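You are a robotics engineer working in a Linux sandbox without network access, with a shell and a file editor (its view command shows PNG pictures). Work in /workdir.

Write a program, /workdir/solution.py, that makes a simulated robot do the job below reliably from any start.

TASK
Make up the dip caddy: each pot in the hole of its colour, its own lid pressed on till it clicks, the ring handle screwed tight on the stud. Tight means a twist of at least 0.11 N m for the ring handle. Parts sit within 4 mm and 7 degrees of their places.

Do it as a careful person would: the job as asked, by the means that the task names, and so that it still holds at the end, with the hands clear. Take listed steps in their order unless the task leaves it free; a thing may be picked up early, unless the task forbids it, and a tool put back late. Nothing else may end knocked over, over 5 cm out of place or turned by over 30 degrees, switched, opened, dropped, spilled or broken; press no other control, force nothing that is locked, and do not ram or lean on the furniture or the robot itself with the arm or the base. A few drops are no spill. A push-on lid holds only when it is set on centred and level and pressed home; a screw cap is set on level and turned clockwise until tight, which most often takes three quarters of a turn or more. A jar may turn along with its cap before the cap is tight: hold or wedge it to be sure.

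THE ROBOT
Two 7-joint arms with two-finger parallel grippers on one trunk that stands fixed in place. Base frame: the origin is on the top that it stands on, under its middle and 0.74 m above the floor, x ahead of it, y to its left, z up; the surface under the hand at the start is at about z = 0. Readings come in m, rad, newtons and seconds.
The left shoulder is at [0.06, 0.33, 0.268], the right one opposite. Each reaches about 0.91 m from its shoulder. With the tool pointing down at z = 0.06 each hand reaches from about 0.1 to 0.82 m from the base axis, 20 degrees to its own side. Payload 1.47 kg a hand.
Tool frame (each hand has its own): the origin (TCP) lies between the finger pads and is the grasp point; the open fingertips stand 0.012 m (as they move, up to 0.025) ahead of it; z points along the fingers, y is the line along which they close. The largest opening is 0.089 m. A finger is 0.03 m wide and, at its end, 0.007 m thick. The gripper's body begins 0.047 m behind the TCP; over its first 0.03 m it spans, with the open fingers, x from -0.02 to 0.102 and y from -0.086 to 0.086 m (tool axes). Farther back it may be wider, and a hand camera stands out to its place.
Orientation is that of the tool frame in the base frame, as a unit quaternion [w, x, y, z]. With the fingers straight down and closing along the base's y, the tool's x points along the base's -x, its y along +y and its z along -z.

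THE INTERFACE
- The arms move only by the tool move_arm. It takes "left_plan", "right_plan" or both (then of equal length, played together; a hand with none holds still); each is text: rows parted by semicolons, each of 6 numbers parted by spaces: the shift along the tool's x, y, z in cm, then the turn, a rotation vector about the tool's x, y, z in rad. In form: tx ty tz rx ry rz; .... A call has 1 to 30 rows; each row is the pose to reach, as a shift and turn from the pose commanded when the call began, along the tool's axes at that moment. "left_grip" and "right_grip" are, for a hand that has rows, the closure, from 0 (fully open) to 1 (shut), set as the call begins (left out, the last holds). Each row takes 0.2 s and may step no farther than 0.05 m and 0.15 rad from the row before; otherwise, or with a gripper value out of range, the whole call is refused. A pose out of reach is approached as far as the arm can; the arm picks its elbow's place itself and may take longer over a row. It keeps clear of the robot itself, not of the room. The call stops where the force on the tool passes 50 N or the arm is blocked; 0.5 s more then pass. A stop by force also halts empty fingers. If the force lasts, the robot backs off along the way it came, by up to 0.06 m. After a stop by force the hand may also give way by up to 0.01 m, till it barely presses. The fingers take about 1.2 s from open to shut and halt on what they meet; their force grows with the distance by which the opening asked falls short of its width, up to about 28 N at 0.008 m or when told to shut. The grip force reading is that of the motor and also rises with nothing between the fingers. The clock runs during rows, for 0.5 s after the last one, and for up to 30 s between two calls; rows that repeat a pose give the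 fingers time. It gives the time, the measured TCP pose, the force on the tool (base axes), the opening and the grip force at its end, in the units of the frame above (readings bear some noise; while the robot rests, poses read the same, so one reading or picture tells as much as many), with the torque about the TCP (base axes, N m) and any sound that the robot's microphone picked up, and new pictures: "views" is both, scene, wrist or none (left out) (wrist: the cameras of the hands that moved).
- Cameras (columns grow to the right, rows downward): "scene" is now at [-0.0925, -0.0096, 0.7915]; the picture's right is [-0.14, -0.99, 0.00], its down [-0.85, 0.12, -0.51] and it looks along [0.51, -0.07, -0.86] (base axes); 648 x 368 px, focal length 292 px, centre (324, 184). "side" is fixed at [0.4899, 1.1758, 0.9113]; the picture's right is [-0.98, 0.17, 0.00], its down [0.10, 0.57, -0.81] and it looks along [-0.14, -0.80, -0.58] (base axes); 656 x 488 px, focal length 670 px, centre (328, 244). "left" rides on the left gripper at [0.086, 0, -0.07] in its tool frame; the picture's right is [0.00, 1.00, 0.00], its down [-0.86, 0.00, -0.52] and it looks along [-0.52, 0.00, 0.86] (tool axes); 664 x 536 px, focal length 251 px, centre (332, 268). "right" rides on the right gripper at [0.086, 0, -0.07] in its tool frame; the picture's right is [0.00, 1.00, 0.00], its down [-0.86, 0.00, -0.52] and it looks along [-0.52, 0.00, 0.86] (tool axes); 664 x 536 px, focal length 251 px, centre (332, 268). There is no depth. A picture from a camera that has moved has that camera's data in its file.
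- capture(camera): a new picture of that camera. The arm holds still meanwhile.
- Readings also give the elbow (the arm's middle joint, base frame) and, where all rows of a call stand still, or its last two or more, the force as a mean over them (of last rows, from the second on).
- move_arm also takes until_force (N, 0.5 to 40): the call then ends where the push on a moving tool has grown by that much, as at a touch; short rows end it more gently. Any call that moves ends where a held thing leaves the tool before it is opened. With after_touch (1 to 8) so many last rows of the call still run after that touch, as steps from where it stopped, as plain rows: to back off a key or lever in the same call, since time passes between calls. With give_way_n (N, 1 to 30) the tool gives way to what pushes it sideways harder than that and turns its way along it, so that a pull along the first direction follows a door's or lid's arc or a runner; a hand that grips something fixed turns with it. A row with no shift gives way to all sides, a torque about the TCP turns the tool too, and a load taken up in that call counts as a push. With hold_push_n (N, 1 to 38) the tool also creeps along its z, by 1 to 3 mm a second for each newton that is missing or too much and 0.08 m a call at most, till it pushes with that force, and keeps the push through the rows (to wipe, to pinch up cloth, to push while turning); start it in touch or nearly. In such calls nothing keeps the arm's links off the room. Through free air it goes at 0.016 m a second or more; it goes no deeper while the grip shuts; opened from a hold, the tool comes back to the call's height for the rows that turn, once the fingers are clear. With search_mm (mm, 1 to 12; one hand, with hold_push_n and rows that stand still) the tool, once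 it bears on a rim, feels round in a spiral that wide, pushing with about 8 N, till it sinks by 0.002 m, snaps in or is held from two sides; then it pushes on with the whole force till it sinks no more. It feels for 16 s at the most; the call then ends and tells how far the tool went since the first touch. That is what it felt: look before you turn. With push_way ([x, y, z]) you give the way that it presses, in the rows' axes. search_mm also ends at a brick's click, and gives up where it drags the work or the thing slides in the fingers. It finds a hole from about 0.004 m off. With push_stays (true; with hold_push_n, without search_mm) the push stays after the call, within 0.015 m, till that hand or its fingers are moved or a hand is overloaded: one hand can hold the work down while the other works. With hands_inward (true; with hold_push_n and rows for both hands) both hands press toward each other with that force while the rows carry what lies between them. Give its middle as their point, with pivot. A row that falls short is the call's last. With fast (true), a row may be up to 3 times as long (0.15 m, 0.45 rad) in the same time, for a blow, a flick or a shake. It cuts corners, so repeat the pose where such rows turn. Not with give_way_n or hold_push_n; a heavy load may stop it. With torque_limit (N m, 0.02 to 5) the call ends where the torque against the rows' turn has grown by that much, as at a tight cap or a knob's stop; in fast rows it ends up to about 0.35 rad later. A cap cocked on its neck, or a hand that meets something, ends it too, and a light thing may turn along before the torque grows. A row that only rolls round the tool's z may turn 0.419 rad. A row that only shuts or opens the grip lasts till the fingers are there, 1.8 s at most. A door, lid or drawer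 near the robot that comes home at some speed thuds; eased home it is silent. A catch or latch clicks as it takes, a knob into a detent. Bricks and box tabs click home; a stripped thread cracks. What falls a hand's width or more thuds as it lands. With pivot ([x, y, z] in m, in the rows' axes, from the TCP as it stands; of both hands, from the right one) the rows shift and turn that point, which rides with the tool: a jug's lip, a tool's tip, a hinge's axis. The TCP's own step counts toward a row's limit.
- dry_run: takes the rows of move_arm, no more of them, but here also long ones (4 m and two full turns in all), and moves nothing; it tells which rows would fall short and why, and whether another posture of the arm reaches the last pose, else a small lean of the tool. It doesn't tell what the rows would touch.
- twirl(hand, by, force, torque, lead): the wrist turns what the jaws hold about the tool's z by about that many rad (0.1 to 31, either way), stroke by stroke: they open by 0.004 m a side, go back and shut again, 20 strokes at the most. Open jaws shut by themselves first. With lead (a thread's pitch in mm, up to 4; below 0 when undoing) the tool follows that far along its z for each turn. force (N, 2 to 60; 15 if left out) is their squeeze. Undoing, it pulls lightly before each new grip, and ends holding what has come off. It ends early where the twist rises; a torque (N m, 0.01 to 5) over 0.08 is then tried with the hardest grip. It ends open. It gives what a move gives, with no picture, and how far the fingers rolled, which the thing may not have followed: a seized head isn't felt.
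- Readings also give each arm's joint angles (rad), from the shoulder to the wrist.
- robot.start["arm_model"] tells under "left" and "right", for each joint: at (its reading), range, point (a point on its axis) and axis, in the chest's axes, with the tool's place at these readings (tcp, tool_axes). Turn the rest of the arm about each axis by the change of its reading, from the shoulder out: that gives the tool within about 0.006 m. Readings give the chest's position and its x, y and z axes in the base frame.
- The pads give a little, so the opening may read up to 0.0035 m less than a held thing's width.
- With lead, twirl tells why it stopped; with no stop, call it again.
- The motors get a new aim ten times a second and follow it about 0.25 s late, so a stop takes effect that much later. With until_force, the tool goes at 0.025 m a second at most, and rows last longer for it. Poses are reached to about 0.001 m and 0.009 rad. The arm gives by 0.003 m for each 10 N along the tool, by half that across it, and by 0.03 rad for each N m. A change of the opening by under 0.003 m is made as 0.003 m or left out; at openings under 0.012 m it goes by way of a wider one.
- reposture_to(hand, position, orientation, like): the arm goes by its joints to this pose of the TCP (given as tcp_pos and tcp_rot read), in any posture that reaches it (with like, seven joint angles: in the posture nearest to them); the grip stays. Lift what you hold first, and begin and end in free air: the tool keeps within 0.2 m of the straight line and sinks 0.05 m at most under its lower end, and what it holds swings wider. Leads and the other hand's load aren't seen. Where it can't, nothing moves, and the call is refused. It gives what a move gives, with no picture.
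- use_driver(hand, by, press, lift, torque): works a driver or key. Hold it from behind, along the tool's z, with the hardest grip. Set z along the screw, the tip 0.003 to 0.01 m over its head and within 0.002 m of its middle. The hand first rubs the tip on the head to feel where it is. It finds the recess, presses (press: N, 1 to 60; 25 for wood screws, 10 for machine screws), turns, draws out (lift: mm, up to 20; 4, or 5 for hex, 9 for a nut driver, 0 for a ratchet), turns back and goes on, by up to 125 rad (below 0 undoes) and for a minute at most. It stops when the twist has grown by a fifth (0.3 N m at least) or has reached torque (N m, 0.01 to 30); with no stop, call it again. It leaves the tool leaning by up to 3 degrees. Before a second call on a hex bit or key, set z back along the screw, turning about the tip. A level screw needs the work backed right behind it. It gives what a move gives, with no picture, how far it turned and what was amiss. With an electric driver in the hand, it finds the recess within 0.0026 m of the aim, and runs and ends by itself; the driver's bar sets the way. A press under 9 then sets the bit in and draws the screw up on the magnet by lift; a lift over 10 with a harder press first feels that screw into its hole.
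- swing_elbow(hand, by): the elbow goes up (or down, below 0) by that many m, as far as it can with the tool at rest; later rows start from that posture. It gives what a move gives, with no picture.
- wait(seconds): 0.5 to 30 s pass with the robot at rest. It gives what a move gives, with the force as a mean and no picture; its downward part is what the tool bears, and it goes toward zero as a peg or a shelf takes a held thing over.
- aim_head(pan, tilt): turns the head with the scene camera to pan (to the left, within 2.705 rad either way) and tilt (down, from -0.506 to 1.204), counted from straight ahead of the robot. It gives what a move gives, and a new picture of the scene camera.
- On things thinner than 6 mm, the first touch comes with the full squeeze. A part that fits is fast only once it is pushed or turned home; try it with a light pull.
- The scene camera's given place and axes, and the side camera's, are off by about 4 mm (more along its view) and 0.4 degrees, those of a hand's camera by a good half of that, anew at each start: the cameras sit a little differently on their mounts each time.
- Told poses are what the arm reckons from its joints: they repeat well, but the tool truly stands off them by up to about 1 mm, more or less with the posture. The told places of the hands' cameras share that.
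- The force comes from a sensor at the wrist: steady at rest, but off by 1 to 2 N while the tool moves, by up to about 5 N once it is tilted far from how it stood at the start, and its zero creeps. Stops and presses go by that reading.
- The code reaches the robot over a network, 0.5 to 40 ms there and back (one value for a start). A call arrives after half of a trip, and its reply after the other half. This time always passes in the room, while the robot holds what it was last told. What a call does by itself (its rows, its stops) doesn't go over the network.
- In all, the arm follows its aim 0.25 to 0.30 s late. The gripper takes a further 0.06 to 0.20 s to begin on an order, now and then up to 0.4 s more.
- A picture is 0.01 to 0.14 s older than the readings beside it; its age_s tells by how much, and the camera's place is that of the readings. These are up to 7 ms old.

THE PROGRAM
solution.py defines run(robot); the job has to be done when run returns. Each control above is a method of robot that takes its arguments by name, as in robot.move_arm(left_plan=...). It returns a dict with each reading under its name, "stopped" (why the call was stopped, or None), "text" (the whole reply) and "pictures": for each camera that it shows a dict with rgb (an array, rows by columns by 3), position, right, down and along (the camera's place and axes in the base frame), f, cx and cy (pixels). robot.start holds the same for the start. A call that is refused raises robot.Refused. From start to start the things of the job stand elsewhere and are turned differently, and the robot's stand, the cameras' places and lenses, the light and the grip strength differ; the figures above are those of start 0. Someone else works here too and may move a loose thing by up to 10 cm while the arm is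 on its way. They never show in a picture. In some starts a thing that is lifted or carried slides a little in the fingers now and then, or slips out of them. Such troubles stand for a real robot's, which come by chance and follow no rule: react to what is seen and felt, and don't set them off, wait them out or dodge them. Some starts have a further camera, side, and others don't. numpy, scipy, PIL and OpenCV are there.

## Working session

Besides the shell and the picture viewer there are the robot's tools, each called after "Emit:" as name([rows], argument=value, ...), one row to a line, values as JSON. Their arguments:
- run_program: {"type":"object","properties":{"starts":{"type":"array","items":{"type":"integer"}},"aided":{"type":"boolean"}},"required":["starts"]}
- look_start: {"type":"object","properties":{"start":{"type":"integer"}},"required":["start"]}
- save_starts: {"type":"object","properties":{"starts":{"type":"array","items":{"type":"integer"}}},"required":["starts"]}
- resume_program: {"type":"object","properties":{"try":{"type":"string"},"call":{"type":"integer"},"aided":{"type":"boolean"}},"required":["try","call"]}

Start 0 reads:
clock: 0.0
left_tcp_pos: [0.3742, 0.1144, 0.3203]
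left_tcp_rot: [-0.001, 0.001, 1.0, 0.001]
left_force: [0.0, 0.0, 0.0]
left_moment: [0.0, 0.0, 0.0]
left_width: 0.089
left_gripper_force: 0.1
left_joint angles: [1.063, -0.361, -0.384, 2.107, -0.136, 1.375, -2.414]
left_elbow: [0.0488, 0.3901, 0.559]
right_tcp_pos: [0.3976, -0.2368, 0.3312]
right_tcp_rot: [0.001, 0.0, 1.0, 0.0]
right_force: [0.0, 0.0, 0.0]
right_moment: [0.0, 0.0, 0.0]
right_width: 0.089
right_gripper_force: 0.0
right_joint angles: [1.333, -0.679, -0.754, 2.14, -0.447, 1.536, -2.423]
right_elbow: [0.059, -0.4878, 0.5201]
chest position: [-0.0001, 0.0, 0.2679]
chest axes: [[1.0, -0.0002, 0.0], [0.0002, 1.0, 0.0], [0.0, 0.0, 1.0]]
head pan, tilt: [-0.143, 1.033]
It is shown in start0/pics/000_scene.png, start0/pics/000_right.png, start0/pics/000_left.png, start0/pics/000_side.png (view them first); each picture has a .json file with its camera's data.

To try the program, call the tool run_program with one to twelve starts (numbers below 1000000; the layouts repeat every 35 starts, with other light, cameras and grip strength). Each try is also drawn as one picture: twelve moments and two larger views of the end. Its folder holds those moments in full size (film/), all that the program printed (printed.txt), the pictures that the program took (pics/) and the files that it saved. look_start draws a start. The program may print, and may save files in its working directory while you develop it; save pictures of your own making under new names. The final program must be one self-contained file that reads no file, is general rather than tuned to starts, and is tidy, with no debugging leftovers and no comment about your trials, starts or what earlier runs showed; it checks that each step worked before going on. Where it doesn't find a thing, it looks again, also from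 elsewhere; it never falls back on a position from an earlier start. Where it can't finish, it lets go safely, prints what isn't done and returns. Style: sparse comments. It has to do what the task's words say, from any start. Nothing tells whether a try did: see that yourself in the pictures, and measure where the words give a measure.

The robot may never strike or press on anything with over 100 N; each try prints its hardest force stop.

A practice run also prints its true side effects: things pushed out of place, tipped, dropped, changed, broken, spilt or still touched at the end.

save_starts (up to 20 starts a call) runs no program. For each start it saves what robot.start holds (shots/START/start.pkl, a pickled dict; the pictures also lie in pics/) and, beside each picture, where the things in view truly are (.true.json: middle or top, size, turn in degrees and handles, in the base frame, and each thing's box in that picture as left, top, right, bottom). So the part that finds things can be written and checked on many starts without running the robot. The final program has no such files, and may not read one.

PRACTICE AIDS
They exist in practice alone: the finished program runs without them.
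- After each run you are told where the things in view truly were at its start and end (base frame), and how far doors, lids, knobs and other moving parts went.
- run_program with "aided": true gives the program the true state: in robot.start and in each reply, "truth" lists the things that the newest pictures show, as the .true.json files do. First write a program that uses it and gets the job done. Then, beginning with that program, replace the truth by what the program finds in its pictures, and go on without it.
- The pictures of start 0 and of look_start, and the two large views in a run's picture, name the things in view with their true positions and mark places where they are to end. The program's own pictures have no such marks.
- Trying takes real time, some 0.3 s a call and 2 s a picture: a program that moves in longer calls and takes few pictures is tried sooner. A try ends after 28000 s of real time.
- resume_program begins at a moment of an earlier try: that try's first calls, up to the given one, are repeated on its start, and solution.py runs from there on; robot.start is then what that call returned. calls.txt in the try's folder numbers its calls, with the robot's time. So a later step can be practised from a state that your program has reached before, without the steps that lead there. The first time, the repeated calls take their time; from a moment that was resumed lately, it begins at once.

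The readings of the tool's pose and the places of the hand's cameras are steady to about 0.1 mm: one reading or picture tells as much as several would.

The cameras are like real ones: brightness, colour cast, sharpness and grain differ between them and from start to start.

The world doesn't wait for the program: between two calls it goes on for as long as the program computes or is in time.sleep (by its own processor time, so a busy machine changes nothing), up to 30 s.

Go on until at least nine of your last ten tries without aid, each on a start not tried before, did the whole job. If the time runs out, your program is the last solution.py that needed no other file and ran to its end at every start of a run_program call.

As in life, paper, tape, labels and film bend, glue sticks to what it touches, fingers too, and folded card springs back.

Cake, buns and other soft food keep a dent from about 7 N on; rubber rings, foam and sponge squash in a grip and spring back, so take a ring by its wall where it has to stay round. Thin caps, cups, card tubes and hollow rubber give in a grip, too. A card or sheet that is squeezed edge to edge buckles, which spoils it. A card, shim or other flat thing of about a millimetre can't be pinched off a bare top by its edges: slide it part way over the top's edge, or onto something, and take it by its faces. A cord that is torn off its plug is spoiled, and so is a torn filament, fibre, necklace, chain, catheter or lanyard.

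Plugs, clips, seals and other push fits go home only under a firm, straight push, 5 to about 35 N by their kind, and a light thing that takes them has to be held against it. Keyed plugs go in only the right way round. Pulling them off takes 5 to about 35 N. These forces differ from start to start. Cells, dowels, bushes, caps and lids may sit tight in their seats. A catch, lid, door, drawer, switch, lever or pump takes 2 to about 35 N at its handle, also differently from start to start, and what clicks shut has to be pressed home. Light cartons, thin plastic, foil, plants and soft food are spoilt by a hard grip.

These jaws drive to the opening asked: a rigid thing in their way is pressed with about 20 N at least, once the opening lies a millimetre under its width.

```bash
cd /workdir; ls -laR . | head -50; cat start0/pics/*.json; nproc; free -g; python3 -c "import numpy, scipy, cv2, PIL; print(numpy.__version__, scipy.__version__, cv2.__version__, PIL.__version__)"; python3 --version
```

```text
.:
total 16
drwxr-xr-x  4 agent agent 4096 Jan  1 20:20 .
drwxr-xr-x 22 root  root  4096 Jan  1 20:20 ..
drwxr-xr-x  2 agent agent 4096 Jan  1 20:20 pics
drwxr-xr-x  3 agent agent 4096 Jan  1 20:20 start0

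./pics:
total 8
drwxr-xr-x 2 agent agent 4096 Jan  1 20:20 .
drwxr-xr-x 4 agent agent 4096 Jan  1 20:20 ..

./start0:
total 12
drwxr-xr-x 3 agent agent 4096 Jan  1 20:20 .
drwxr-xr-x 4 agent agent 4096 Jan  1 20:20 ..
drwxr-xr-x 2 agent agent 4096 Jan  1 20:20 pics

./start0/pics:
total 1924
drwxr-xr-x 2 agent agent   4096 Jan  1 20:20 .
drwxr-xr-x 3 agent agent   4096 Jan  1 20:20 ..
-rw-r--r-- 1 agent agent    192 Jan  1  1970 000_left.json
-rw-r--r-- 1 agent agent 566143 Jan  1  1970 000_left.png
-rw-r--r-- 1 agent agent    198 Jan  1  1970 000_right.json
-rw-r--r-- 1 agent agent 474117 Jan  1  1970 000_right.png
-rw-r--r-- 1 agent agent    198 Jan  1  1970 000_scene.json
-rw-r--r-- 1 agent agent 397984 Jan  1  1970 000_scene.png
-rw-r--r-- 1 agent agent    196 Jan  1  1970 000_side.json
-rw-r--r-- 1 agent agent 497411 Jan  1  1970 000_side.png
{"position": [0.2883, 0.1134, 0.3897], "right": [0.002, 1.0, 0.0011], "down": [0.8567, -0.0023, 0.5158], "along": [0.5158, -0.0, -0.8567], "f": 250.6, "cx": 332.0, "cy": 268.0, "age_s": 0.018}{"position": [0.3121, -0.2368, 0.4016], "right": [0.0013, 1.0, -0.0006], "down": [0.8557, -0.0008, 0.5174], "along": [0.5174, -0.0012, -0.8557], "f": 250.6, "cx": 332.0, "cy": 268.0, "age_s": 0.051}{"position": [-0.0925, -0.0096, 0.7915], "right": [-0.1426, -0.9898, 0.0], "down": [-0.8502, 0.1225, -0.5121], "along": [0.5068, -0.073, -0.859], "f": 292.2, "cx": 324.0, "cy": 184.0, "age_s": 0.04}{"position": [0.4899, 1.1758, 0.9113], "right": [-0.9848, 0.1735, 0.0], "down": [0.1006, 0.5712, -0.8146], "along": [-0.1414, -0.8023, -0.58], "f": 670.4, "cx": 328.0, "cy": 244.0, "age_s": 0.024}2
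               total        used        free      shared  buff/cache   available
Mem:               3           0           3           0           0           3
Swap:              0           0           0
2.3.5 1.16.1 4.12.0 12.3.0
Python 3.13.15
```

View /workdir/start0/pics/000_scene.png

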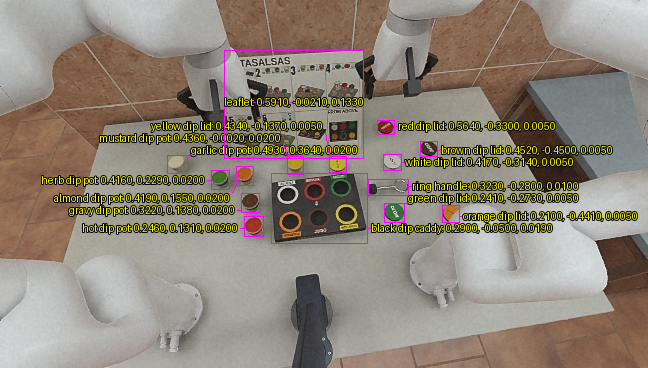

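View /workdir/start0/pics/000_right.png

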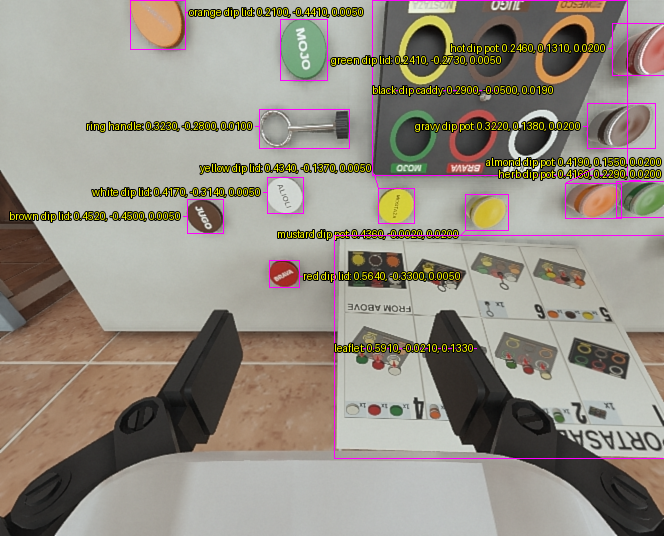

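View /workdir/start0/pics/000_left.png

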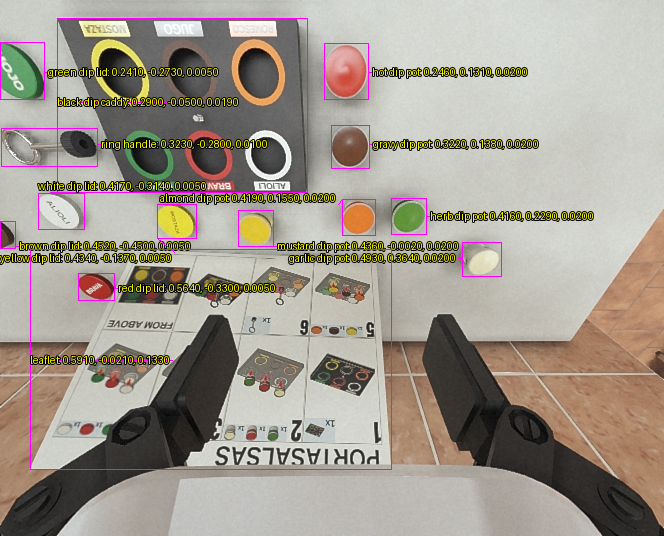

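View /workdir/start0/pics/000_side.png

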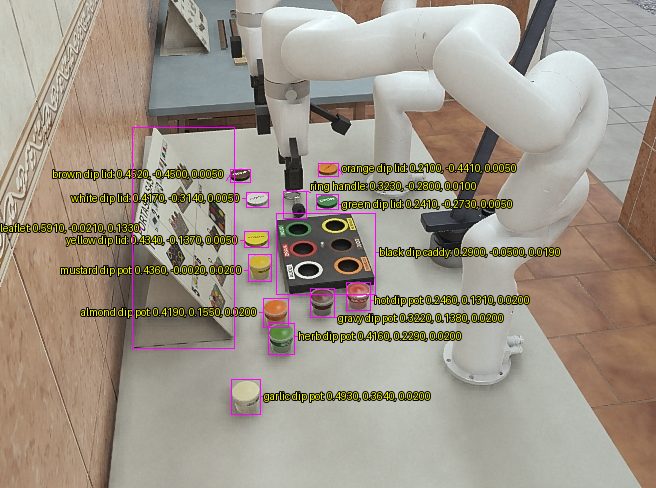

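Emit:
save_starts(starts=[0,1,2,3,4,5,6,7,8,9,10,11,12,13,14,15,16,17,18,19])

```text
shots/0: start.pkl, pics/000_scene.true.json, pics/000_right.true.json, pics/000_left.true.json, pics/000_side.true.json
shots/1: start.pkl, pics/000_scene.true.json, pics/000_right.true.json, pics/000_left.true.json
shots/2: start.pkl, pics/000_scene.true.json, pics/000_right.true.json, pics/000_left.true.json, pics/000_side.true.json
shots/3: start.pkl, pics/000_scene.true.json, pics/000_right.true.json, pics/000_left.true.json
shots/4: start.pkl, pics/000_scene.true.json, pics/000_right.true.json, pics/000_left.true.json
shots/5: start.pkl, pics/000_scene.true.json, pics/000_right.true.json, pics/000_left.true.json, pics/000_side.true.json
shots/6: start.pkl, pics/000_scene.true.json, pics/000_right.true.json, pics/000_left.true.json, pics/000_side.true.json
shots/7: start.pkl, pics/000_scene.true.json, pics/000_right.true.json, pics/000_left.true.json, pics/000_side.true.json
shots/8: start.pkl, pics/000_scene.true.json, pics/000_right.true.json, pics/000_left.true.json, pics/000_side.true.json
shots/9: start.pkl, pics/000_scene.true.json, pics/000_right.true.json, pics/000_left.true.json, pics/000_side.true.json
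shots/10: start.pkl, pics/000_scene.true.json, pics/000_right.true.json, pics/000_left.true.json
shots/11: start.pkl, pics/000_scene.true.json, pics/000_right.true.json, pics/000_left.true.json, pics/000_side.true.json
shots/12: start.pkl, pics/000_scene.true.json, pics/000_right.true.json, pics/000_left.true.json, pics/000_side.true.json
shots/13: start.pkl, pics/000_scene.true.json, pics/000_right.true.json, pics/000_left.true.json
shots/14: start.pkl, pics/000_scene.true.json, pics/000_right.true.json, pics/000_left.true.json
shots/15: start.pkl, pics/000_scene.true.json, pics/000_right.true.json, pics/000_left.true.json, pics/000_side.true.json
shots/16: start.pkl, pics/000_scene.true.json, pics/000_right.true.json, pics/000_left.true.json
shots/17: start.pkl, pics/000_scene.true.json, pics/000_right.true.json, pics/000_left.true.json, pics/000_side.true.json
shots/18: start.pkl, pics/000_scene.true.json, pics/000_right.true.json, pics/000_left.true.json, pics/000_side.true.json
shots/19: start.pkl, pics/000_scene.true.json, pics/000_right.true.json, pics/000_left.true.json, pics/000_side.true.json
```

```bash
cd /workdir; ls shots/0 shots/0/pics; cat shots/0/pics/000_scene.true.json; echo; python3 -c "
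import pickle
d=pickle.load(open('shots/0/start.pkl','rb'))
for k,v in d.items():
    if k=='pictures':
        for c,p in v.items(): print(c,{a:(b.shape if a=='rgb' else b) for a,b in p.items()})
    else: print(k,repr(v))
"
```

```text
shots/0:
pics
start.pkl

shots/0/pics:
000_left.json
000_left.png
000_left.true.json
000_right.json
000_right.png
000_right.true.json
000_scene.json
000_scene.png
000_scene.true.json
000_side.json
000_side.png
000_side.true.json
{"time_s": 0.0, "things": [{"name": "black dip caddy", "centre": [0.29, -0.05, 0.019], "size": [0.256, 0.184, 0.037], "yaw": -90.0, "tilt": 0, "foot_top_z": [0.0, 0.037], "box": [271, 173, 367, 243]}, {"name": "garlic dip pot", "centre": [0.493, 0.364, 0.02], "size": [0.049, 0.049, 0.04], "yaw": -133.0, "tilt": 0, "foot_top_z": [0.0, 0.04], "box": [167, 155, 187, 173]}, {"name": "hot dip pot", "centre": [0.246, 0.131, 0.02], "size": [0.049, 0.049, 0.04], "yaw": -5.0, "tilt": 0, "foot_top_z": [0.0, 0.04], "box": [244, 216, 263, 236]}, {"name": "herb dip pot", "centre": [0.416, 0.229, 0.02], "size": [0.049, 0.049, 0.04], "yaw": 37.0, "tilt": 0, "foot_top_z": [0.0, 0.04], "box": [211, 170, 229, 189]}, {"name": "almond dip pot", "centre": [0.419, 0.155, 0.02], "size": [0.049, 0.049, 0.04], "yaw": -90.0, "tilt": 0, "foot_top_z": [0.0, 0.04], "box": [236, 166, 253, 185]}, {"name": "gravy dip pot", "centre": [0.322, 0.138, 0.02], "size": [0.049, 0.049, 0.04], "yaw": -97.0, "tilt": 0, "foot_top_z": [0.0, 0.04], "box": [241, 193, 259, 212]}, {"name": "mustard dip pot", "centre": [0.436, -0.002, 0.02], "size": [0.049, 0.049, 0.04], "yaw": -149.0, "tilt": 0, "foot_top_z": [0.0, 0.04], "box": [287, 156, 303, 174]}, {"name": "white dip lid", "centre": [0.417, -0.314, 0.005], "size": [0.056, 0.056, 0.01], "yaw": 17.0, "tilt":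 0, "foot_top_z": [0.0, 0.01], "box": [383, 154, 401, 170]}, {"name": "red dip lid", "centre": [0.564, -0.33, 0.005], "size": [0.056, 0.056, 0.01], "yaw": 120.0, "tilt": 0, "foot_top_z": [0.0, 0.01], "box": [377, 120, 394, 134]}, {"name": "green dip lid", "centre": [0.241, -0.273, 0.005], "size": [0.056, 0.056, 0.01], "yaw": 9.0, "tilt": 0, "foot_top_z": [0.0, 0.01], "box": [384, 203, 404, 222]}, {"name": "orange dip lid", "centre": [0.21, -0.441, 0.005], "size": [0.056, 0.056, 0.01], "yaw": 49.0, "tilt": 0, "foot_top_z": [0.0, 0.01], "box": [442, 205, 459, 222]}, {"name": "brown dip lid", "centre": [0.452, -0.45, 0.005], "size": [0.056, 0.056, 0.01], "yaw": 14.0, "tilt": 0, "foot_top_z": [0.0, 0.01], "box": [420, 141, 437, 156]}, {"name": "yellow dip lid", "centre": [0.434, -0.137, 0.005], "size": [0.056, 0.056, 0.01], "yaw": -4.0, "tilt": 0, "foot_top_z": [0.0, 0.01], "box": [329, 156, 346, 172]}, {"name": "ring handle", "centre": [0.323, -0.28, 0.01], "size": [0.05, 0.032, 0.126], "yaw": 3.0, "tilt": 97, "foot_top_z": [-0.013, 0.034], "box": [368, 179, 408, 195]}, {"name": "leaflet", "centre": [0.591, -0.021, 0.133], "size": [0.42, 0.193, 0.265], "yaw": -93.0, "tilt": 0, "foot_top_z": [0.0, 0.265], "box": [224, 50, 363, 158]}]}
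stopped None
text 'clock: 0.0\nleft_tcp_pos: [0.3742, 0.1144, 0.3203]\nleft_tcp_rot: [-0.001, 0.001, 1.0, 0.001]\nleft_force: [0.0, 0.0, 0.0]\nleft_moment: [0.0, 0.0, 0.0]\nleft_width: 0.089\nleft_gripper_force: 0.1\nleft_joint angles: [1.063, -0.361, -0.384, 2.107, -0.136, 1.375, -2.414]\nleft_elbow: [0.0488, 0.3901, 0.559]\nright_tcp_pos: [0.3976, -0.2368, 0.3312]\nright_tcp_rot: [0.001, 0.0, 1.0, 0.0]\nright_force: [0.0, 0.0, 0.0]\nright_moment: [0.0, 0.0, 0.0]\nright_width: 0.089\nright_gripper_force: 0.0\nright_joint angles: [1.333, -0.679, -0.754, 2.14, -0.447, 1.536, -2.423]\nright_elbow: [0.059, -0.4878, 0.5201]\nchest position: [-0.0001, 0.0, 0.2679]\nchest axes: [[1.0, -0.0002, 0.0], [0.0002, 1.0, 0.0], [0.0, 0.0, 1.0]]\nhead pan, tilt: [-0.143, 1.033]'
clock 0.0
left_tcp_pos [0.3742, 0.1144, 0.3203]
left_tcp_rot [-0.001, 0.001, 1.0, 0.001]
left_force [0.0, 0.0, 0.0]
left_moment [0.0, 0.0, 0.0]
left_width 0.089
left_gripper_force 0.1
left_joint angles [1.063, -0.361, -0.384, 2.107, -0.136, 1.375, -2.414]
left_elbow [0.0488, 0.3901, 0.559]
right_tcp_pos [0.3976, -0.2368, 0.3312]
right_tcp_rot [0.001, 0.0, 1.0, 0.0]
right_force [0.0, 0.0, 0.0]
right_moment [0.0, 0.0, 0.0]
right_width 0.089
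right_gripper_force 0.0
right_joint angles [1.333, -0.679, -0.754, 2.14, -0.447, 1.536, -2.423]
right_elbow [0.059, -0.4878, 0.5201]
chest position [-0.0001, 0.0, 0.2679]
chest axes [[1.0, -0.0002, 0.0], [0.0002, 1.0, 0.0], [0.0, 0.0, 1.0]]
head pan, tilt [-0.143, 1.033]
scene {'position': array([-0.0925, -0.0096,  0.7915]), 'right': array([-0.1426, -0.9898,  0.    ]), 'down': array([-0.8502,  0.1225, -0.5121]), 'along': array([ 0.5068, -0.073 , -0.859 ]), 'f': 292.2, 'cx': 324.0, 'cy': 184.0, 'age_s': 0.04, 'rgb': (368, 648, 3)}
right {'position': array([ 0.3121, -0.2368,  0.4016]), 'right': array([ 1.3e-03,  1.0e+00, -6.0e-04]), 'down': array([ 8.557e-01, -8.000e-04,  5.174e-01]), 'along': array([ 0.5174, -0.0012, -0.8557]), 'f': 250.6, 'cx': 332.0, 'cy': 268.0, 'age_s': 0.051, 'rgb': (536, 664, 3)}
left {'position': array([0.2883, 0.1134, 0.3897]), 'right': array([0.002 , 1.    , 0.0011]), 'down': array([ 0.8567, -0.0023,  0.5158]), 'along': array([ 0.5158, -0.    , -0.8567]), 'f': 250.6, 'cx': 332.0, 'cy': 268.0, 'age_s': 0.018, 'rgb': (536, 664, 3)}
side {'position': array([0.4899, 1.1758, 0.9113]), 'right': array([-0.9848,  0.1735,  0.    ]), 'down': array([ 0.1006,  0.5712, -0.8146]), 'along': array([-0.1414, -0.8023, -0.58  ]), 'f': 670.4, 'cx': 328.0, 'cy': 244.0, 'age_s': 0.024, 'rgb': (488, 656, 3)}
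arm_model {'left': {'at': [1.06221, -0.36181, -0.38327, 2.10749, -0.13561, 1.37497, -2.41414], 'range': [[-3.05433, 3.05433], [-2.02458, 2.05949], [-3.05433, 3.05433], [-0.05236, 3.15905], [-3.05433, 3.05433], [-1.65806, 3.10669], [-3.05433, 3.05433]], 'point': [[0.06, 0.33, 0.0], [0.06, 0.33, 0.0], [0.0095, 0.4206, 0.2741], [0.0488, 0.3904, 0.2913], [0.3177, 0.1646, 0.2995], [0.3177, 0.1646, 0.2995], [0.3743, 0.1142, 0.2024]], 'axis': [[0.0, 0.0, -1.0], [0.8734, 0.487, 0.0], [0.1724, -0.3092, -0.9353], [0.6397, 0.7571, -0.1324], [-0.7319, 0.6526, 0.196], [0.6656, 0.7463, 0.0002], [0.0009, -0.0011, 1.0]], 'slides': [False, False, False, False, False, False, False], 'tcp': [0.3742, 0.1143, 0.0526], 'tool_axes': [[-1.0, 0.0009, 0.0009], [0.0009, 1.0, 0.0011], [-0.0009, 0.0011, -1.0]]}, 'right': {'at': [1.33361, -0.67893, -0.75468, 2.14047, -0.44611, 1.53606, -2.42304], 'range': [[-3.05433, 3.05433], [-2.02458, 2.05949], [-3.05433, 3.05433], [-0.05236, 3.15905], [-3.05433, 3.05433], [-1.65806, 3.10669], [-3.05433, 3.05433]], 'point': [[0.06, -0.33, 0.0], [0.06, -0.33, 0.0], [0.0168, -0.5088, 0.2281], [0.0587, -0.4884, 0.2521], [0.3402, -0.2866, 0.3102], [0.3402, -0.2866, 0.3102], [0.3975, -0.2367, 0.2132]], 'axis': [[0.0, 0.0, 1.0], [-0.972, 0.235, 0.0], [-0.1476, -0.6104, 0.7782], [-0.5829, 0.6893, 0.4302], [0.7524, 0.6578, -0.0345], [-0.6582, 0.7529, -0.0011], [0.001, -0.0007, -1.0]], 'slides': [False, False, False, False, False, False, False], 'tcp': [0.3977, -0.2368, 0.0634], 'tool_axes': [[-1.0, 0.0001, -0.001], [0.0001, 1.0, -0.0007], [0.001, -0.0007, -1.0]]}}
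```

Emit:
save_starts(starts=[20,21,22,23,24,25,26,27,28,29,30,31,32,33,34])

```text
shots/20: start.pkl, pics/000_scene.true.json, pics/000_right.true.json, pics/000_left.true.json, pics/000_side.true.json
shots/21: start.pkl, pics/000_scene.true.json, pics/000_right.true.json, pics/000_left.true.json, pics/000_side.true.json
shots/22: start.pkl, pics/000_scene.true.json, pics/000_right.true.json, pics/000_left.true.json, pics/000_side.true.json
shots/23: start.pkl, pics/000_scene.true.json, pics/000_right.true.json, pics/000_left.true.json, pics/000_side.true.json
shots/24: start.pkl, pics/000_scene.true.json, pics/000_right.true.json, pics/000_left.true.json, pics/000_side.true.json
shots/25: start.pkl, pics/000_scene.true.json, pics/000_right.true.json, pics/000_left.true.json, pics/000_side.true.json
shots/26: start.pkl, pics/000_scene.true.json, pics/000_right.true.json, pics/000_left.true.json
shots/27: start.pkl, pics/000_scene.true.json, pics/000_right.true.json, pics/000_left.true.json, pics/000_side.true.json
shots/28: start.pkl, pics/000_scene.true.json, pics/000_right.true.json, pics/000_left.true.json
shots/29: start.pkl, pics/000_scene.true.json, pics/000_right.true.json, pics/000_left.true.json
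shots/30: start.pkl, pics/000_scene.true.json, pics/000_right.true.json, pics/000_left.true.json
shots/31: start.pkl, pics/000_scene.true.json, pics/000_right.true.json, pics/000_left.true.json, pics/000_side.true.json
shots/32: start.pkl, pics/000_scene.true.json, pics/000_right.true.json, pics/000_left.true.json
shots/33: start.pkl, pics/000_scene.true.json, pics/000_right.true.json, pics/000_left.true.json, pics/000_side.true.json
shots/34: start.pkl, pics/000_scene.true.json, pics/000_right.true.json, pics/000_left.true.json, pics/000_side.true.json
```

```bash
cd /workdir; mkdir -p dev; cat > dev/ld.py <<'E'
import pickle, json, glob, numpy as np
def load(s):
    d=pickle.load(open(f'/workdir/shots/{s}/start.pkl','rb'))
    T={}
    for f in sorted(glob.glob(f'/workdir/shots/{s}/pics/*.true.json')):
        for t in json.load(open(f))['things']:
            T.setdefault(t['name'],t)
    return d,T
E
python3 -c "
import sys; sys.path.insert(0,'dev')
from ld import *
for s in range(20):
    d,T=load(s)
    print(s, d['left_tcp_pos'], d['right_tcp_pos'], d['head pan, tilt'], d['pictures']['scene']['position'], d['pictures']['scene']['f'], d['pictures']['left']['f'], d['pictures']['left']['rgb'].shape)
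    if s<6:
      for n,t in T.items(): print('    ',n,t['centre'],t['size'],t['yaw'],t['tilt'],t['foot_top_z'], {k:v for k,v in t.items() if k not in('name','centre','size','yaw','tilt','foot_top_z','box')})
"
```

```text
0 [0.3742, 0.1144, 0.3203] [0.3976, -0.2368, 0.3312] [-0.143, 1.033] [-0.0925 -0.0096  0.7915] 292.2 250.6 (536, 664, 3)
     black dip caddy [0.29, -0.05, 0.019] [0.256, 0.184, 0.037] -90.0 0 [0.0, 0.037] {}
     garlic dip pot [0.493, 0.364, 0.02] [0.049, 0.049, 0.04] -133.0 0 [0.0, 0.04] {}
     hot dip pot [0.246, 0.131, 0.02] [0.049, 0.049, 0.04] -5.0 0 [0.0, 0.04] {}
     herb dip pot [0.416, 0.229, 0.02] [0.049, 0.049, 0.04] 37.0 0 [0.0, 0.04] {}
     almond dip pot [0.419, 0.155, 0.02] [0.049, 0.049, 0.04] -90.0 0 [0.0, 0.04] {}
     gravy dip pot [0.322, 0.138, 0.02] [0.049, 0.049, 0.04] -97.0 0 [0.0, 0.04] {}
     mustard dip pot [0.436, -0.002, 0.02] [0.049, 0.049, 0.04] -149.0 0 [0.0, 0.04] {}
     white dip lid [0.417, -0.314, 0.005] [0.056, 0.056, 0.01] 17.0 0 [0.0, 0.01] {}
     red dip lid [0.564, -0.33, 0.005] [0.056, 0.056, 0.01] 120.0 0 [0.0, 0.01] {}
     green dip lid [0.241, -0.273, 0.005] [0.056, 0.056, 0.01] 9.0 0 [0.0, 0.01] {}
     orange dip lid [0.21, -0.441, 0.005] [0.056, 0.056, 0.01] 49.0 0 [0.0, 0.01] {}
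     brown dip lid [0.452, -0.45, 0.005] [0.056, 0.056, 0.01] 14.0 0 [0.0, 0.01] {}
     yellow dip lid [0.434, -0.137, 0.005] [0.056, 0.056, 0.01] -4.0 0 [0.0, 0.01] {}
     ring handle [0.323, -0.28, 0.01] [0.05, 0.032, 0.126] 3.0 97 [-0.013, 0.034] {}
     leaflet [0.591, -0.021, 0.133] [0.42, 0.193, 0.265] -93.0 0 [0.0, 0.265] {}
1 [0.3674, 0.1354, 0.3051] [0.3435, -0.1876, 0.3516] [-0.119, 1.072] [-0.0949 -0.0078  0.7889] 254.6 250.6 (536, 664, 3)
     black dip caddy [0.351, -0.124, 0.019] [0.256, 0.184, 0.037] 93.0 0 [0.0, 0.037] {}
     garlic dip pot [0.296, 0.17, 0.02] [0.049, 0.049, 0.04] 9.0 0 [0.0, 0.04] {}
     hot dip pot [0.319, 0.08, 0.02] [0.049, 0.049, 0.04] -108.0 0 [0.0, 0.04] {}
     herb dip pot [0.454, 0.282, 0.02] [0.049, 0.049, 0.04] 64.0 0 [0.0, 0.04] {}
     almond dip pot [0.174, 0.281, 0.02] [0.049, 0.049, 0.04] -70.0 0 [0.0, 0.04] {}
     gravy dip pot [0.176, 0.156, 0.02] [0.049, 0.049, 0.04] -133.0 0 [0.0, 0.04] {}
     mustard dip pot [0.398, 0.191, 0.02] [0.049, 0.049, 0.04] -125.0 0 [0.0, 0.04] {}
     white dip lid [0.409, -0.401, 0.005] [0.056, 0.056, 0.01] 126.0 0 [0.0, 0.01] {}
     red dip lid [0.202, -0.328, 0.005] [0.056, 0.056, 0.01] -58.0 0 [0.0, 0.01] {}
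     green dip lid [0.141, 0.031, 0.005] [0.056, 0.056, 0.01] 147.0 0 [0.0, 0.01] {}
     orange dip lid [0.465, -0.559, 0.005] [0.056, 0.056, 0.01] 179.0 0 [0.0, 0.01] {}
     brown dip lid [0.152, -0.142, 0.005] [0.056, 0.056, 0.01] -44.0 0 [0.0, 0.01] {}
     yellow dip lid [0.611, -0.311, 0.005] [0.056, 0.056, 0.01] -31.0 0 [0.0, 0.01] {}
     ring handle [0.322, -0.501, 0.01] [0.05, 0.032, 0.126] 177.0 97 [-0.013, 0.034] {}
     leaflet [0.58, -0.002, 0.133] [0.42, 0.193, 0.265] -95.0 0 [0.0, 0.265] {}
2 [0.4614, -0.0366, 0.2729] [0.3684, -0.5417, 0.3514] [-0.337, 1.089] [-0.0992 -0.0213  0.7878] 283.5 250.6 (536, 664, 3)
     black dip caddy [0.305, -0.252, 0.019] [0.256, 0.184, 0.037] -92.0 0 [0.0, 0.037] {}
     garlic dip pot [0.384, 0.001, 0.02] [0.049, 0.049, 0.04] -104.0 0 [0.0, 0.04] {}
     hot dip pot [0.14, -0.135, 0.02] [0.049, 0.049, 0.04] -43.0 0 [0.0, 0.04] {}
     herb dip pot [0.265, 0.169, 0.02] [0.049, 0.049, 0.04] -75.0 0 [0.0, 0.04] {}
     almond dip pot [0.263, -0.023, 0.02] [0.049, 0.049, 0.04] 139.0 0 [0.0, 0.04] {}
     gravy dip pot [0.41, 0.123, 0.02] [0.049, 0.049, 0.04] 86.0 0 [0.0, 0.04] {}
     mustard dip pot [0.121, -0.038, 0.02] [0.049, 0.049, 0.04] 92.0 0 [0.0, 0.04] {}
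     white dip lid [0.453, -0.459, 0.005] [0.056, 0.056, 0.01] -158.0 0 [0.0, 0.01] {}
     red dip lid [0.132, -0.23, 0.005] [0.056, 0.056, 0.01] 57.0 0 [0.0, 0.01] {}
     green dip lid [0.304, -0.662, 0.005] [0.056, 0.056, 0.01] -152.0 0 [0.0, 0.01] {}
     orange dip lid [0.482, -0.629, 0.005] [0.056, 0.056, 0.01] -49.0 0 [0.0, 0.01] {}
     brown dip lid [0.388, -0.558, 0.005] [0.056, 0.056, 0.01] -165.0 0 [0.0, 0.01] {}
     yellow dip lid [0.313, -0.467, 0.005] [0.056, 0.056, 0.01] -58.0 0 [0.0, 0.01] {}
     ring handle [0.111, -0.521, 0.01] [0.05, 0.032, 0.126] -99.0 97 [-0.013, 0.034] {}
     leaflet [0.554, -0.189, 0.133] [0.42, 0.193, 0.265] -93.0 0 [0.0, 0.265] {}
3 [0.462, -0.0188, 0.3172] [0.2231, -0.6955, 0.3127] [-0.253, 1.175] [-0.1036 -0.0145  0.7825] 295.9 250.6 (536, 664, 3)
     black dip caddy [0.207, -0.091, 0.019] [0.256, 0.184, 0.037] 96.0 0 [0.0, 0.037] {}
     garlic dip pot [0.138, 0.183, 0.02] [0.049, 0.049, 0.04] -63.0 0 [0.0, 0.04] {}
     hot dip pot [0.314, 0.097, 0.02] [0.049, 0.049, 0.04] 158.0 0 [0.0, 0.04] {}
     herb dip pot [0.452, 0.155, 0.02] [0.049, 0.049, 0.04] -120.0 0 [0.0, 0.04] {}
     almond dip pot [0.231, 0.1, 0.02] [0.049, 0.049, 0.04] -89.0 0 [0.0, 0.04] {}
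     gravy dip pot [0.021, -0.091, 0.02] [0.049, 0.049, 0.04] -164.0 0 [0.0, 0.04] {}
     mustard dip pot [0.315, 0.245, 0.02] [0.049, 0.049, 0.04] 36.0 0 [0.0, 0.04] {}
     white dip lid [0.022, -0.198, 0.005] [0.056, 0.056, 0.01] -70.0 0 [0.0, 0.01] {}
     red dip lid [0.483, -0.462, 0.005] [0.056, 0.056, 0.01] -100.0 0 [0.0, 0.01] {}
     green dip lid [0.188, -0.345, 0.005] [0.056, 0.056, 0.01] -99.0 0 [0.0, 0.01] {}
     orange dip lid [0.028, -0.489, 0.005] [0.056, 0.056, 0.01] -80.0 0 [0.0, 0.01] {}
     brown dip lid [-0.074, -0.287, 0.005] [0.056, 0.056, 0.01] -104.0 0 [0.0, 0.01] {}
     yellow dip lid [0.203, -0.538, 0.005] [0.056, 0.056, 0.01] 54.0 0 [0.0, 0.01] {}
     ring handle [0.268, -0.442, 0.01] [0.05, 0.032, 0.126] -96.0 97 [-0.013, 0.034] {}
     leaflet [0.474, -0.178, 0.133] [0.42, 0.193, 0.265] -85.0 0 [0.0, 0.265] {}
4 [0.3596, 0.1547, 0.325] [0.3454, -0.184, 0.3482] [-0.23, 1.147] [-0.1013 -0.0137  0.7842] 253.9 250.6 (536, 664, 3)
     black dip caddy [0.28, -0.051, 0.019] [0.256, 0.184, 0.037] -176.0 0 [0.0, 0.037] {}
     garlic dip pot [0.283, 0.199, 0.02] [0.049, 0.049, 0.04] -161.0 0 [0.0, 0.04] {}
     hot dip pot [0.401, 0.206, 0.02] [0.049, 0.049, 0.04] 146.0 0 [0.0, 0.04] {}
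     herb dip pot [0.413, 0.286, 0.02] [0.049, 0.049, 0.04] -163.0 0 [0.0, 0.04] {}
     almond dip pot [0.312, 0.3, 0.02] [0.049, 0.049, 0.04] -45.0 0 [0.0, 0.04] {}
     gravy dip pot [0.034, 0.191, 0.02] [0.049, 0.049, 0.04] -17.0 0 [0.0, 0.04] {}
     mustard dip pot [0.496, 0.253, 0.02] [0.049, 0.049, 0.04] 40.0 0 [0.0, 0.04] {}
     white dip lid [0.563, -0.307, 0.005] [0.056, 0.056, 0.01] -173.0 0 [0.0, 0.01] {}
     red dip lid [0.432, -0.509, 0.005] [0.056, 0.056, 0.01] -46.0 0 [0.0, 0.01] {}
     green dip lid [0.182, -0.229, 0.005] [0.056, 0.056, 0.01] 56.0 0 [0.0, 0.01] {}
     orange dip lid [0.268, -0.438, 0.005] [0.056, 0.056, 0.01] 36.0 0 [0.0, 0.01] {}
     brown dip lid [0.267, -0.245, 0.005] [0.056, 0.056, 0.01] -4.0 0 [0.0, 0.01] {}
     yellow dip lid [0.033, -0.219, 0.005] [0.056, 0.056, 0.01] 24.0 0 [0.0, 0.01] {}
     ring handle [0.348, -0.352, 0.01] [0.05, 0.032, 0.126] 92.0 97 [-0.013, 0.034] {}
     leaflet [0.597, -0.03, 0.133] [0.42, 0.193, 0.265] -93.0 0 [0.0, 0.265] {}
5 [0.3336, 0.206, 0.353] [0.3886, -0.0484, 0.3058] [-0.07, 1.08] [-0.0952 -0.0045  0.7882] 258.6 250.6 (536, 664, 3)
     black dip caddy [0.236, 0.059, 0.019] [0.256, 0.184, 0.037] -178.0 0 [0.0, 0.037] {}
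     garlic dip pot [0.137, 0.219, 0.02] [0.049, 0.049, 0.04] 42.0 0 [0.0, 0.04] {}
     hot dip pot [0.268, 0.229, 0.02] [0.049, 0.049, 0.04] 66.0 0 [0.0, 0.04] {}
     herb dip pot [0.392, 0.381, 0.02] [0.049, 0.049, 0.04] 53.0 0 [0.0, 0.04] {}
     almond dip pot [0.543, 0.296, 0.02] [0.049, 0.049, 0.04] 146.0 0 [0.0, 0.04] {}
     gravy dip pot [0.408, 0.274, 0.02] [0.049, 0.049, 0.04] -120.0 0 [0.0, 0.04] {}
     mustard dip pot [0.37, 0.198, 0.02] [0.049, 0.049, 0.04] -95.0 0 [0.0, 0.04] {}
     white dip lid [0.416, -0.101, 0.005] [0.056, 0.056, 0.01] 176.0 0 [0.0, 0.01] {}
     red dip lid [0.299, -0.232, 0.005] [0.056, 0.056, 0.01] -117.0 0 [0.0, 0.01] {}
     green dip lid [0.221, -0.124, 0.005] [0.056, 0.056, 0.01] 6.0 0 [0.0, 0.01] {}
     orange dip lid [0.556, -0.357, 0.005] [0.056, 0.056, 0.01] -140.0 0 [0.0, 0.01] {}
     brown dip lid [0.325, -0.125, 0.005] [0.056, 0.056, 0.01] -27.0 0 [0.0, 0.01] {}
     yellow dip lid [0.188, -0.271, 0.005] [0.056, 0.056, 0.01] 152.0 0 [0.0, 0.01] {}
     ring handle [0.448, -0.268, 0.01] [0.05, 0.032, 0.126] -128.0 97 [-0.013, 0.034] {}
     leaflet [0.569, 0.004, 0.133] [0.42, 0.193, 0.265] -90.0 0 [0.0, 0.265] {}
6 [0.387, -0.0572, 0.3266] [0.201, -0.7047, 0.3039] [-0.302, 1.089] [-0.0984 -0.0192  0.7878] 225.6 250.6 (536, 664, 3)
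7 [0.4016, 0.2292, 0.2896] [0.3795, -0.0956, 0.3248] [-0.03, 1.103] [-0.0965 -0.0019  0.7869] 267.4 250.6 (536, 664, 3)
8 [0.4298, 0.4065, 0.3188] [0.462, 0.0231, 0.3501] [0.213, 1.11] [-0.0984  0.0133  0.7864] 267.2 250.6 (536, 664, 3)
9 [0.4606, -0.0454, 0.2226] [0.3245, -0.492, 0.3059] [-0.223, 1.061] [-0.0954 -0.0147  0.7895] 228.3 250.6 (536, 664, 3)
10 [0.4362, 0.3644, 0.2785] [0.4564, -0.0772, 0.2478] [-0.113, 1.11] [-0.0974 -0.0072  0.7864] 301.3 250.6 (536, 664, 3)
11 [0.3772, 0.105, 0.326] [0.4179, -0.1984, 0.3171] [-0.148, 1.129] [-0.0991 -0.0091  0.7852] 265.0 250.6 (536, 664, 3)
12 [0.3866, 0.0629, 0.3364] [0.3977, -0.2366, 0.3204] [-0.124, 1.112] [-0.0977 -0.0077  0.7863] 286.8 250.6 (536, 664, 3)
13 [0.355, 0.1653, 0.3338] [0.4157, -0.2032, 0.2937] [-0.056, 1.175] [-0.1019 -0.0032  0.7825] 302.1 250.6 (536, 664, 3)
14 [0.4619, 0.4113, 0.267] [0.4554, -0.0819, 0.2653] [0.052, 1.115] [-0.0974  0.0032  0.7861] 300.9 250.6 (536, 664, 3)
15 [0.4629, 0.0161, 0.346] [0.4401, -0.4658, 0.2797] [-0.126, 1.054] [-0.0938 -0.0084  0.79  ] 256.0 250.6 (536, 664, 3)
16 [0.4611, 0.0367, 0.342] [0.4445, -0.4614, 0.2915] [-0.206, 1.159] [-0.1019 -0.0121  0.7834] 276.9 250.6 (536, 664, 3)
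17 [0.0688, 0.7305, 0.2559] [0.4545, 0.0875, 0.2727] [0.342, 1.084] [-0.0989  0.0217  0.7881] 240.6 250.6 (536, 664, 3)
18 [0.4253, 0.5094, 0.3493] [0.3886, 0.0503, 0.3371] [0.105, 1.115] [-0.0978  0.0065  0.7861] 268.7 250.6 (536, 664, 3)
19 [0.387, -0.0579, 0.2939] [0.0679, -0.7307, 0.3475] [-0.412, 1.096] [-0.1014 -0.0256  0.7873] 295.0 250.6 (536, 664, 3)
```

```bash
cd /workdir; cat > dev/lay.py <<'E'
import sys; sys.path.insert(0,'/workdir/dev')
from ld import *
import cv2
W=300
sheet=np.full((5*W,7*W,3),255,np.uint8)
col={'garlic':(200,200,200),'white':(200,200,200),'hot':(0,0,255),'red':(0,0,255),'herb':(0,160,0),'green':(0,160,0),'almond':(0,140,255),'orange':(0,140,255),'gravy':(30,60,100),'brown':(30,60,100),'mustard':(0,220,220),'yellow':(0,220,220)}
for s in range(35):
    d,T=load(s)
    im=np.full((W,W,3),255,np.uint8)
    k=W/1.6
    P=lambda x,y:(int(W/2-y*k),int(W*0.7-x*k))
    for y in(.33,-.33): cv2.circle(im,P(.06,y),int(.065*k),(150,150,150),1)
    for n,t in T.items():
        x,y,_=t['centre']
        if 'pot' in n: cv2.circle(im,P(x,y),int(.0245*k)+1,col[n.split()[0]],-1)
        elif 'lid' in n: cv2.circle(im,P(x,y),int(.028*k),col[n.split()[0]],2)
        elif 'handle' in n:
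            a=np.radians(t['yaw']+90); cv2.line(im,P(x-.063*np.cos(a),y-.063*np.sin(a)),P(x+.063*np.cos(a),y+.063*np.sin(a)),(255,0,0),2)
        else:
            a=np.radians(t['yaw']);R=np.array([[np.cos(a),-np.sin(a)],[np.sin(a),np.cos(a)]])
            c=[np.array([x,y])+R@(np.array(t['size'][:2])*q/2) for q in([1,1],[1,-1],[-1,-1],[-1,1])]
            cv2.polylines(im,[np.array([P(*p) for p in c])],True,(0,0,0),1)
    cv2.putText(im,f'{s} n={len(T)}',(5,20),0,.6,(0,0,0),1); cv2.rectangle(im,(0,0),(W-1,W-1),(0,0,0),1)
    sheet[s//7*W:s//7*W+W,s%7*W:s%7*W+W]=im
    c=T['black dip caddy']; print(s,len(T),c['centre'],c['yaw'],c['size'],T.get('ring handle',{}).get('centre'),T.get('ring handle',{}).get('tilt'),T['leaflet']['centre'],T['leaflet']['yaw'], [n for n in T if n not in load(0)[1]])
cv2.imwrite('/workdir/dev/layouts.png',sheet)
E
python3 dev/lay.py
```

```text
0 15 [0.29, -0.05, 0.019] -90.0 [0.256, 0.184, 0.037] [0.323, -0.28, 0.01] 97 [0.591, -0.021, 0.133] -93.0 []
1 15 [0.351, -0.124, 0.019] 93.0 [0.256, 0.184, 0.037] [0.322, -0.501, 0.01] 97 [0.58, -0.002, 0.133] -95.0 []
2 15 [0.305, -0.252, 0.019] -92.0 [0.256, 0.184, 0.037] [0.111, -0.521, 0.01] 97 [0.554, -0.189, 0.133] -93.0 []
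3 15 [0.207, -0.091, 0.019] 96.0 [0.256, 0.184, 0.037] [0.268, -0.442, 0.01] 97 [0.474, -0.178, 0.133] -85.0 []
4 15 [0.28, -0.051, 0.019] -176.0 [0.256, 0.184, 0.037] [0.348, -0.352, 0.01] 97 [0.597, -0.03, 0.133] -93.0 []
5 15 [0.236, 0.059, 0.019] -178.0 [0.256, 0.184, 0.037] [0.448, -0.268, 0.01] 97 [0.569, 0.004, 0.133] -90.0 []
6 15 [0.246, -0.151, 0.019] 179.0 [0.256, 0.184, 0.037] [0.461, -0.657, 0.01] 97 [0.603, -0.211, 0.133] -90.0 []
7 15 [0.177, 0.009, 0.019] -98.0 [0.256, 0.184, 0.037] [0.6, -0.239, 0.01] 97 [0.591, 0.054, 0.133] -87.0 []
8 15 [0.29, 0.15, 0.019] -90.0 [0.256, 0.184, 0.037] [0.435, 0.023, 0.01] 97 [0.593, 0.189, 0.133] -92.0 []
9 15 [0.334, -0.137, 0.019] -107.0 [0.256, 0.184, 0.037] [0.129, -0.461, 0.01] 97 [0.586, -0.14, 0.133] -88.0 []
10 15 [0.261, -0.01, 0.019] -91.0 [0.256, 0.184, 0.037] [0.27, -0.306, 0.01] 97 [0.58, -0.028, 0.133] -89.0 []
11 15 [0.29, -0.05, 0.019] -90.0 [0.256, 0.184, 0.037] [0.372, -0.498, 0.01] 97 [0.599, -0.066, 0.133] -91.0 []
12 15 [0.29, -0.05, 0.019] -90.0 [0.256, 0.184, 0.037] [0.549, -0.505, 0.01] 97 [0.579, -0.05, 0.133] -90.0 []
13 15 [0.318, 0.005, 0.019] -8.0 [0.256, 0.184, 0.037] [0.436, -0.522, 0.01] 97 [0.593, -0.043, 0.133] -88.0 []
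14 14 [0.286, 0.047, 0.019] -91.0 [0.256, 0.184, 0.037] [0.184, -0.215, 0.01] 97 [0.581, 0.035, 0.133] -89.0 []
15 15 [0.251, -0.099, 0.019] -4.0 [0.256, 0.184, 0.037] [0.57, -0.429, 0.01] 97 [0.598, -0.08, 0.133] -90.0 []
16 14 [0.238, -0.084, 0.019] -19.0 [0.256, 0.184, 0.037] [0.491, -0.326, 0.01] 97 [0.543, -0.037, 0.133] -92.0 []
17 15 [0.328, 0.272, 0.019] -84.0 [0.256, 0.184, 0.037] [0.483, -0.023, 0.01] 97 [0.597, 0.318, 0.133] -92.0 []
18 15 [0.284, 0.145, 0.019] -92.0 [0.256, 0.184, 0.037] [0.362, -0.283, 0.01] 97 [0.594, 0.122, 0.133] -87.0 []
19 15 [0.182, -0.166, 0.019] -5.0 [0.256, 0.184, 0.037] [0.373, -0.591, 0.01] 97 [0.602, -0.103, 0.133] -91.0 []
20 15 [0.29, -0.05, 0.019] -90.0 [0.256, 0.184, 0.037] [0.402, -0.351, 0.01] 97 [0.596, -0.01, 0.133] -91.0 []
21 15 [0.317, 0.16, 0.019] -93.0 [0.256, 0.184, 0.037] [0.579, -0.147, 0.01] 97 [0.549, 0.163, 0.133] -90.0 []
22 15 [0.202, 0.114, 0.019] 7.0 [0.256, 0.184, 0.037] [0.293, -0.062, 0.01] 97 [0.56, 0.155, 0.133] -93.0 []
23 15 [0.32, -0.143, 0.019] 0.0 [0.256, 0.184, 0.037] [0.404, -0.398, 0.01] 97 [0.592, -0.132, 0.133] -92.0 []
24 15 [0.29, -0.25, 0.019] -90.0 [0.256, 0.184, 0.037] [0.167, -0.634, 0.01] 97 [0.593, -0.222, 0.133] -89.0 []
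25 15 [0.329, -0.045, 0.019] -89.0 [0.256, 0.184, 0.037] [0.362, -0.419, 0.011] 95 [0.597, -0.09, 0.133] -92.0 []
26 15 [0.242, -0.036, 0.019] 92.0 [0.256, 0.184, 0.037] [0.183, -0.406, 0.01] 97 [0.589, -0.022, 0.133] -88.0 []
27 15 [0.268, 0.155, 0.019] 176.0 [0.256, 0.184, 0.037] [0.403, -0.107, 0.01] 97 [0.586, 0.164, 0.133] -90.0 []
28 15 [0.29, 0.15, 0.019] -90.0 [0.256, 0.184, 0.037] [0.492, -0.265, 0.01] 97 [0.551, 0.162, 0.133] -97.0 []
29 15 [0.242, -0.028, 0.019] 91.0 [0.256, 0.184, 0.037] [0.394, -0.467, 0.01] 97 [0.539, -0.044, 0.133] -93.0 []
30 15 [0.265, -0.169, 0.019] -95.0 [0.256, 0.184, 0.037] [0.463, -0.554, 0.01] 97 [0.508, -0.275, 0.133] -88.0 []
31 15 [0.227, 0.02, 0.019] 175.0 [0.256, 0.184, 0.037] [0.373, -0.323, 0.01] 97 [0.584, 0.028, 0.133] -91.0 []
32 15 [0.312, -0.224, 0.019] -89.0 [0.256, 0.184, 0.037] [0.298, -0.637, 0.01] 97 [0.582, -0.184, 0.133] -91.0 []
33 15 [0.29, -0.25, 0.019] -90.0 [0.256, 0.184, 0.037] [0.438, -0.479, 0.01] 97 [0.596, -0.251, 0.133] -88.0 []
34 15 [0.271, 0.043, 0.019] 38.0 [0.256, 0.184, 0.037] [0.406, -0.395, 0.01] 97 [0.588, 0.058, 0.133] -86.0 []
```

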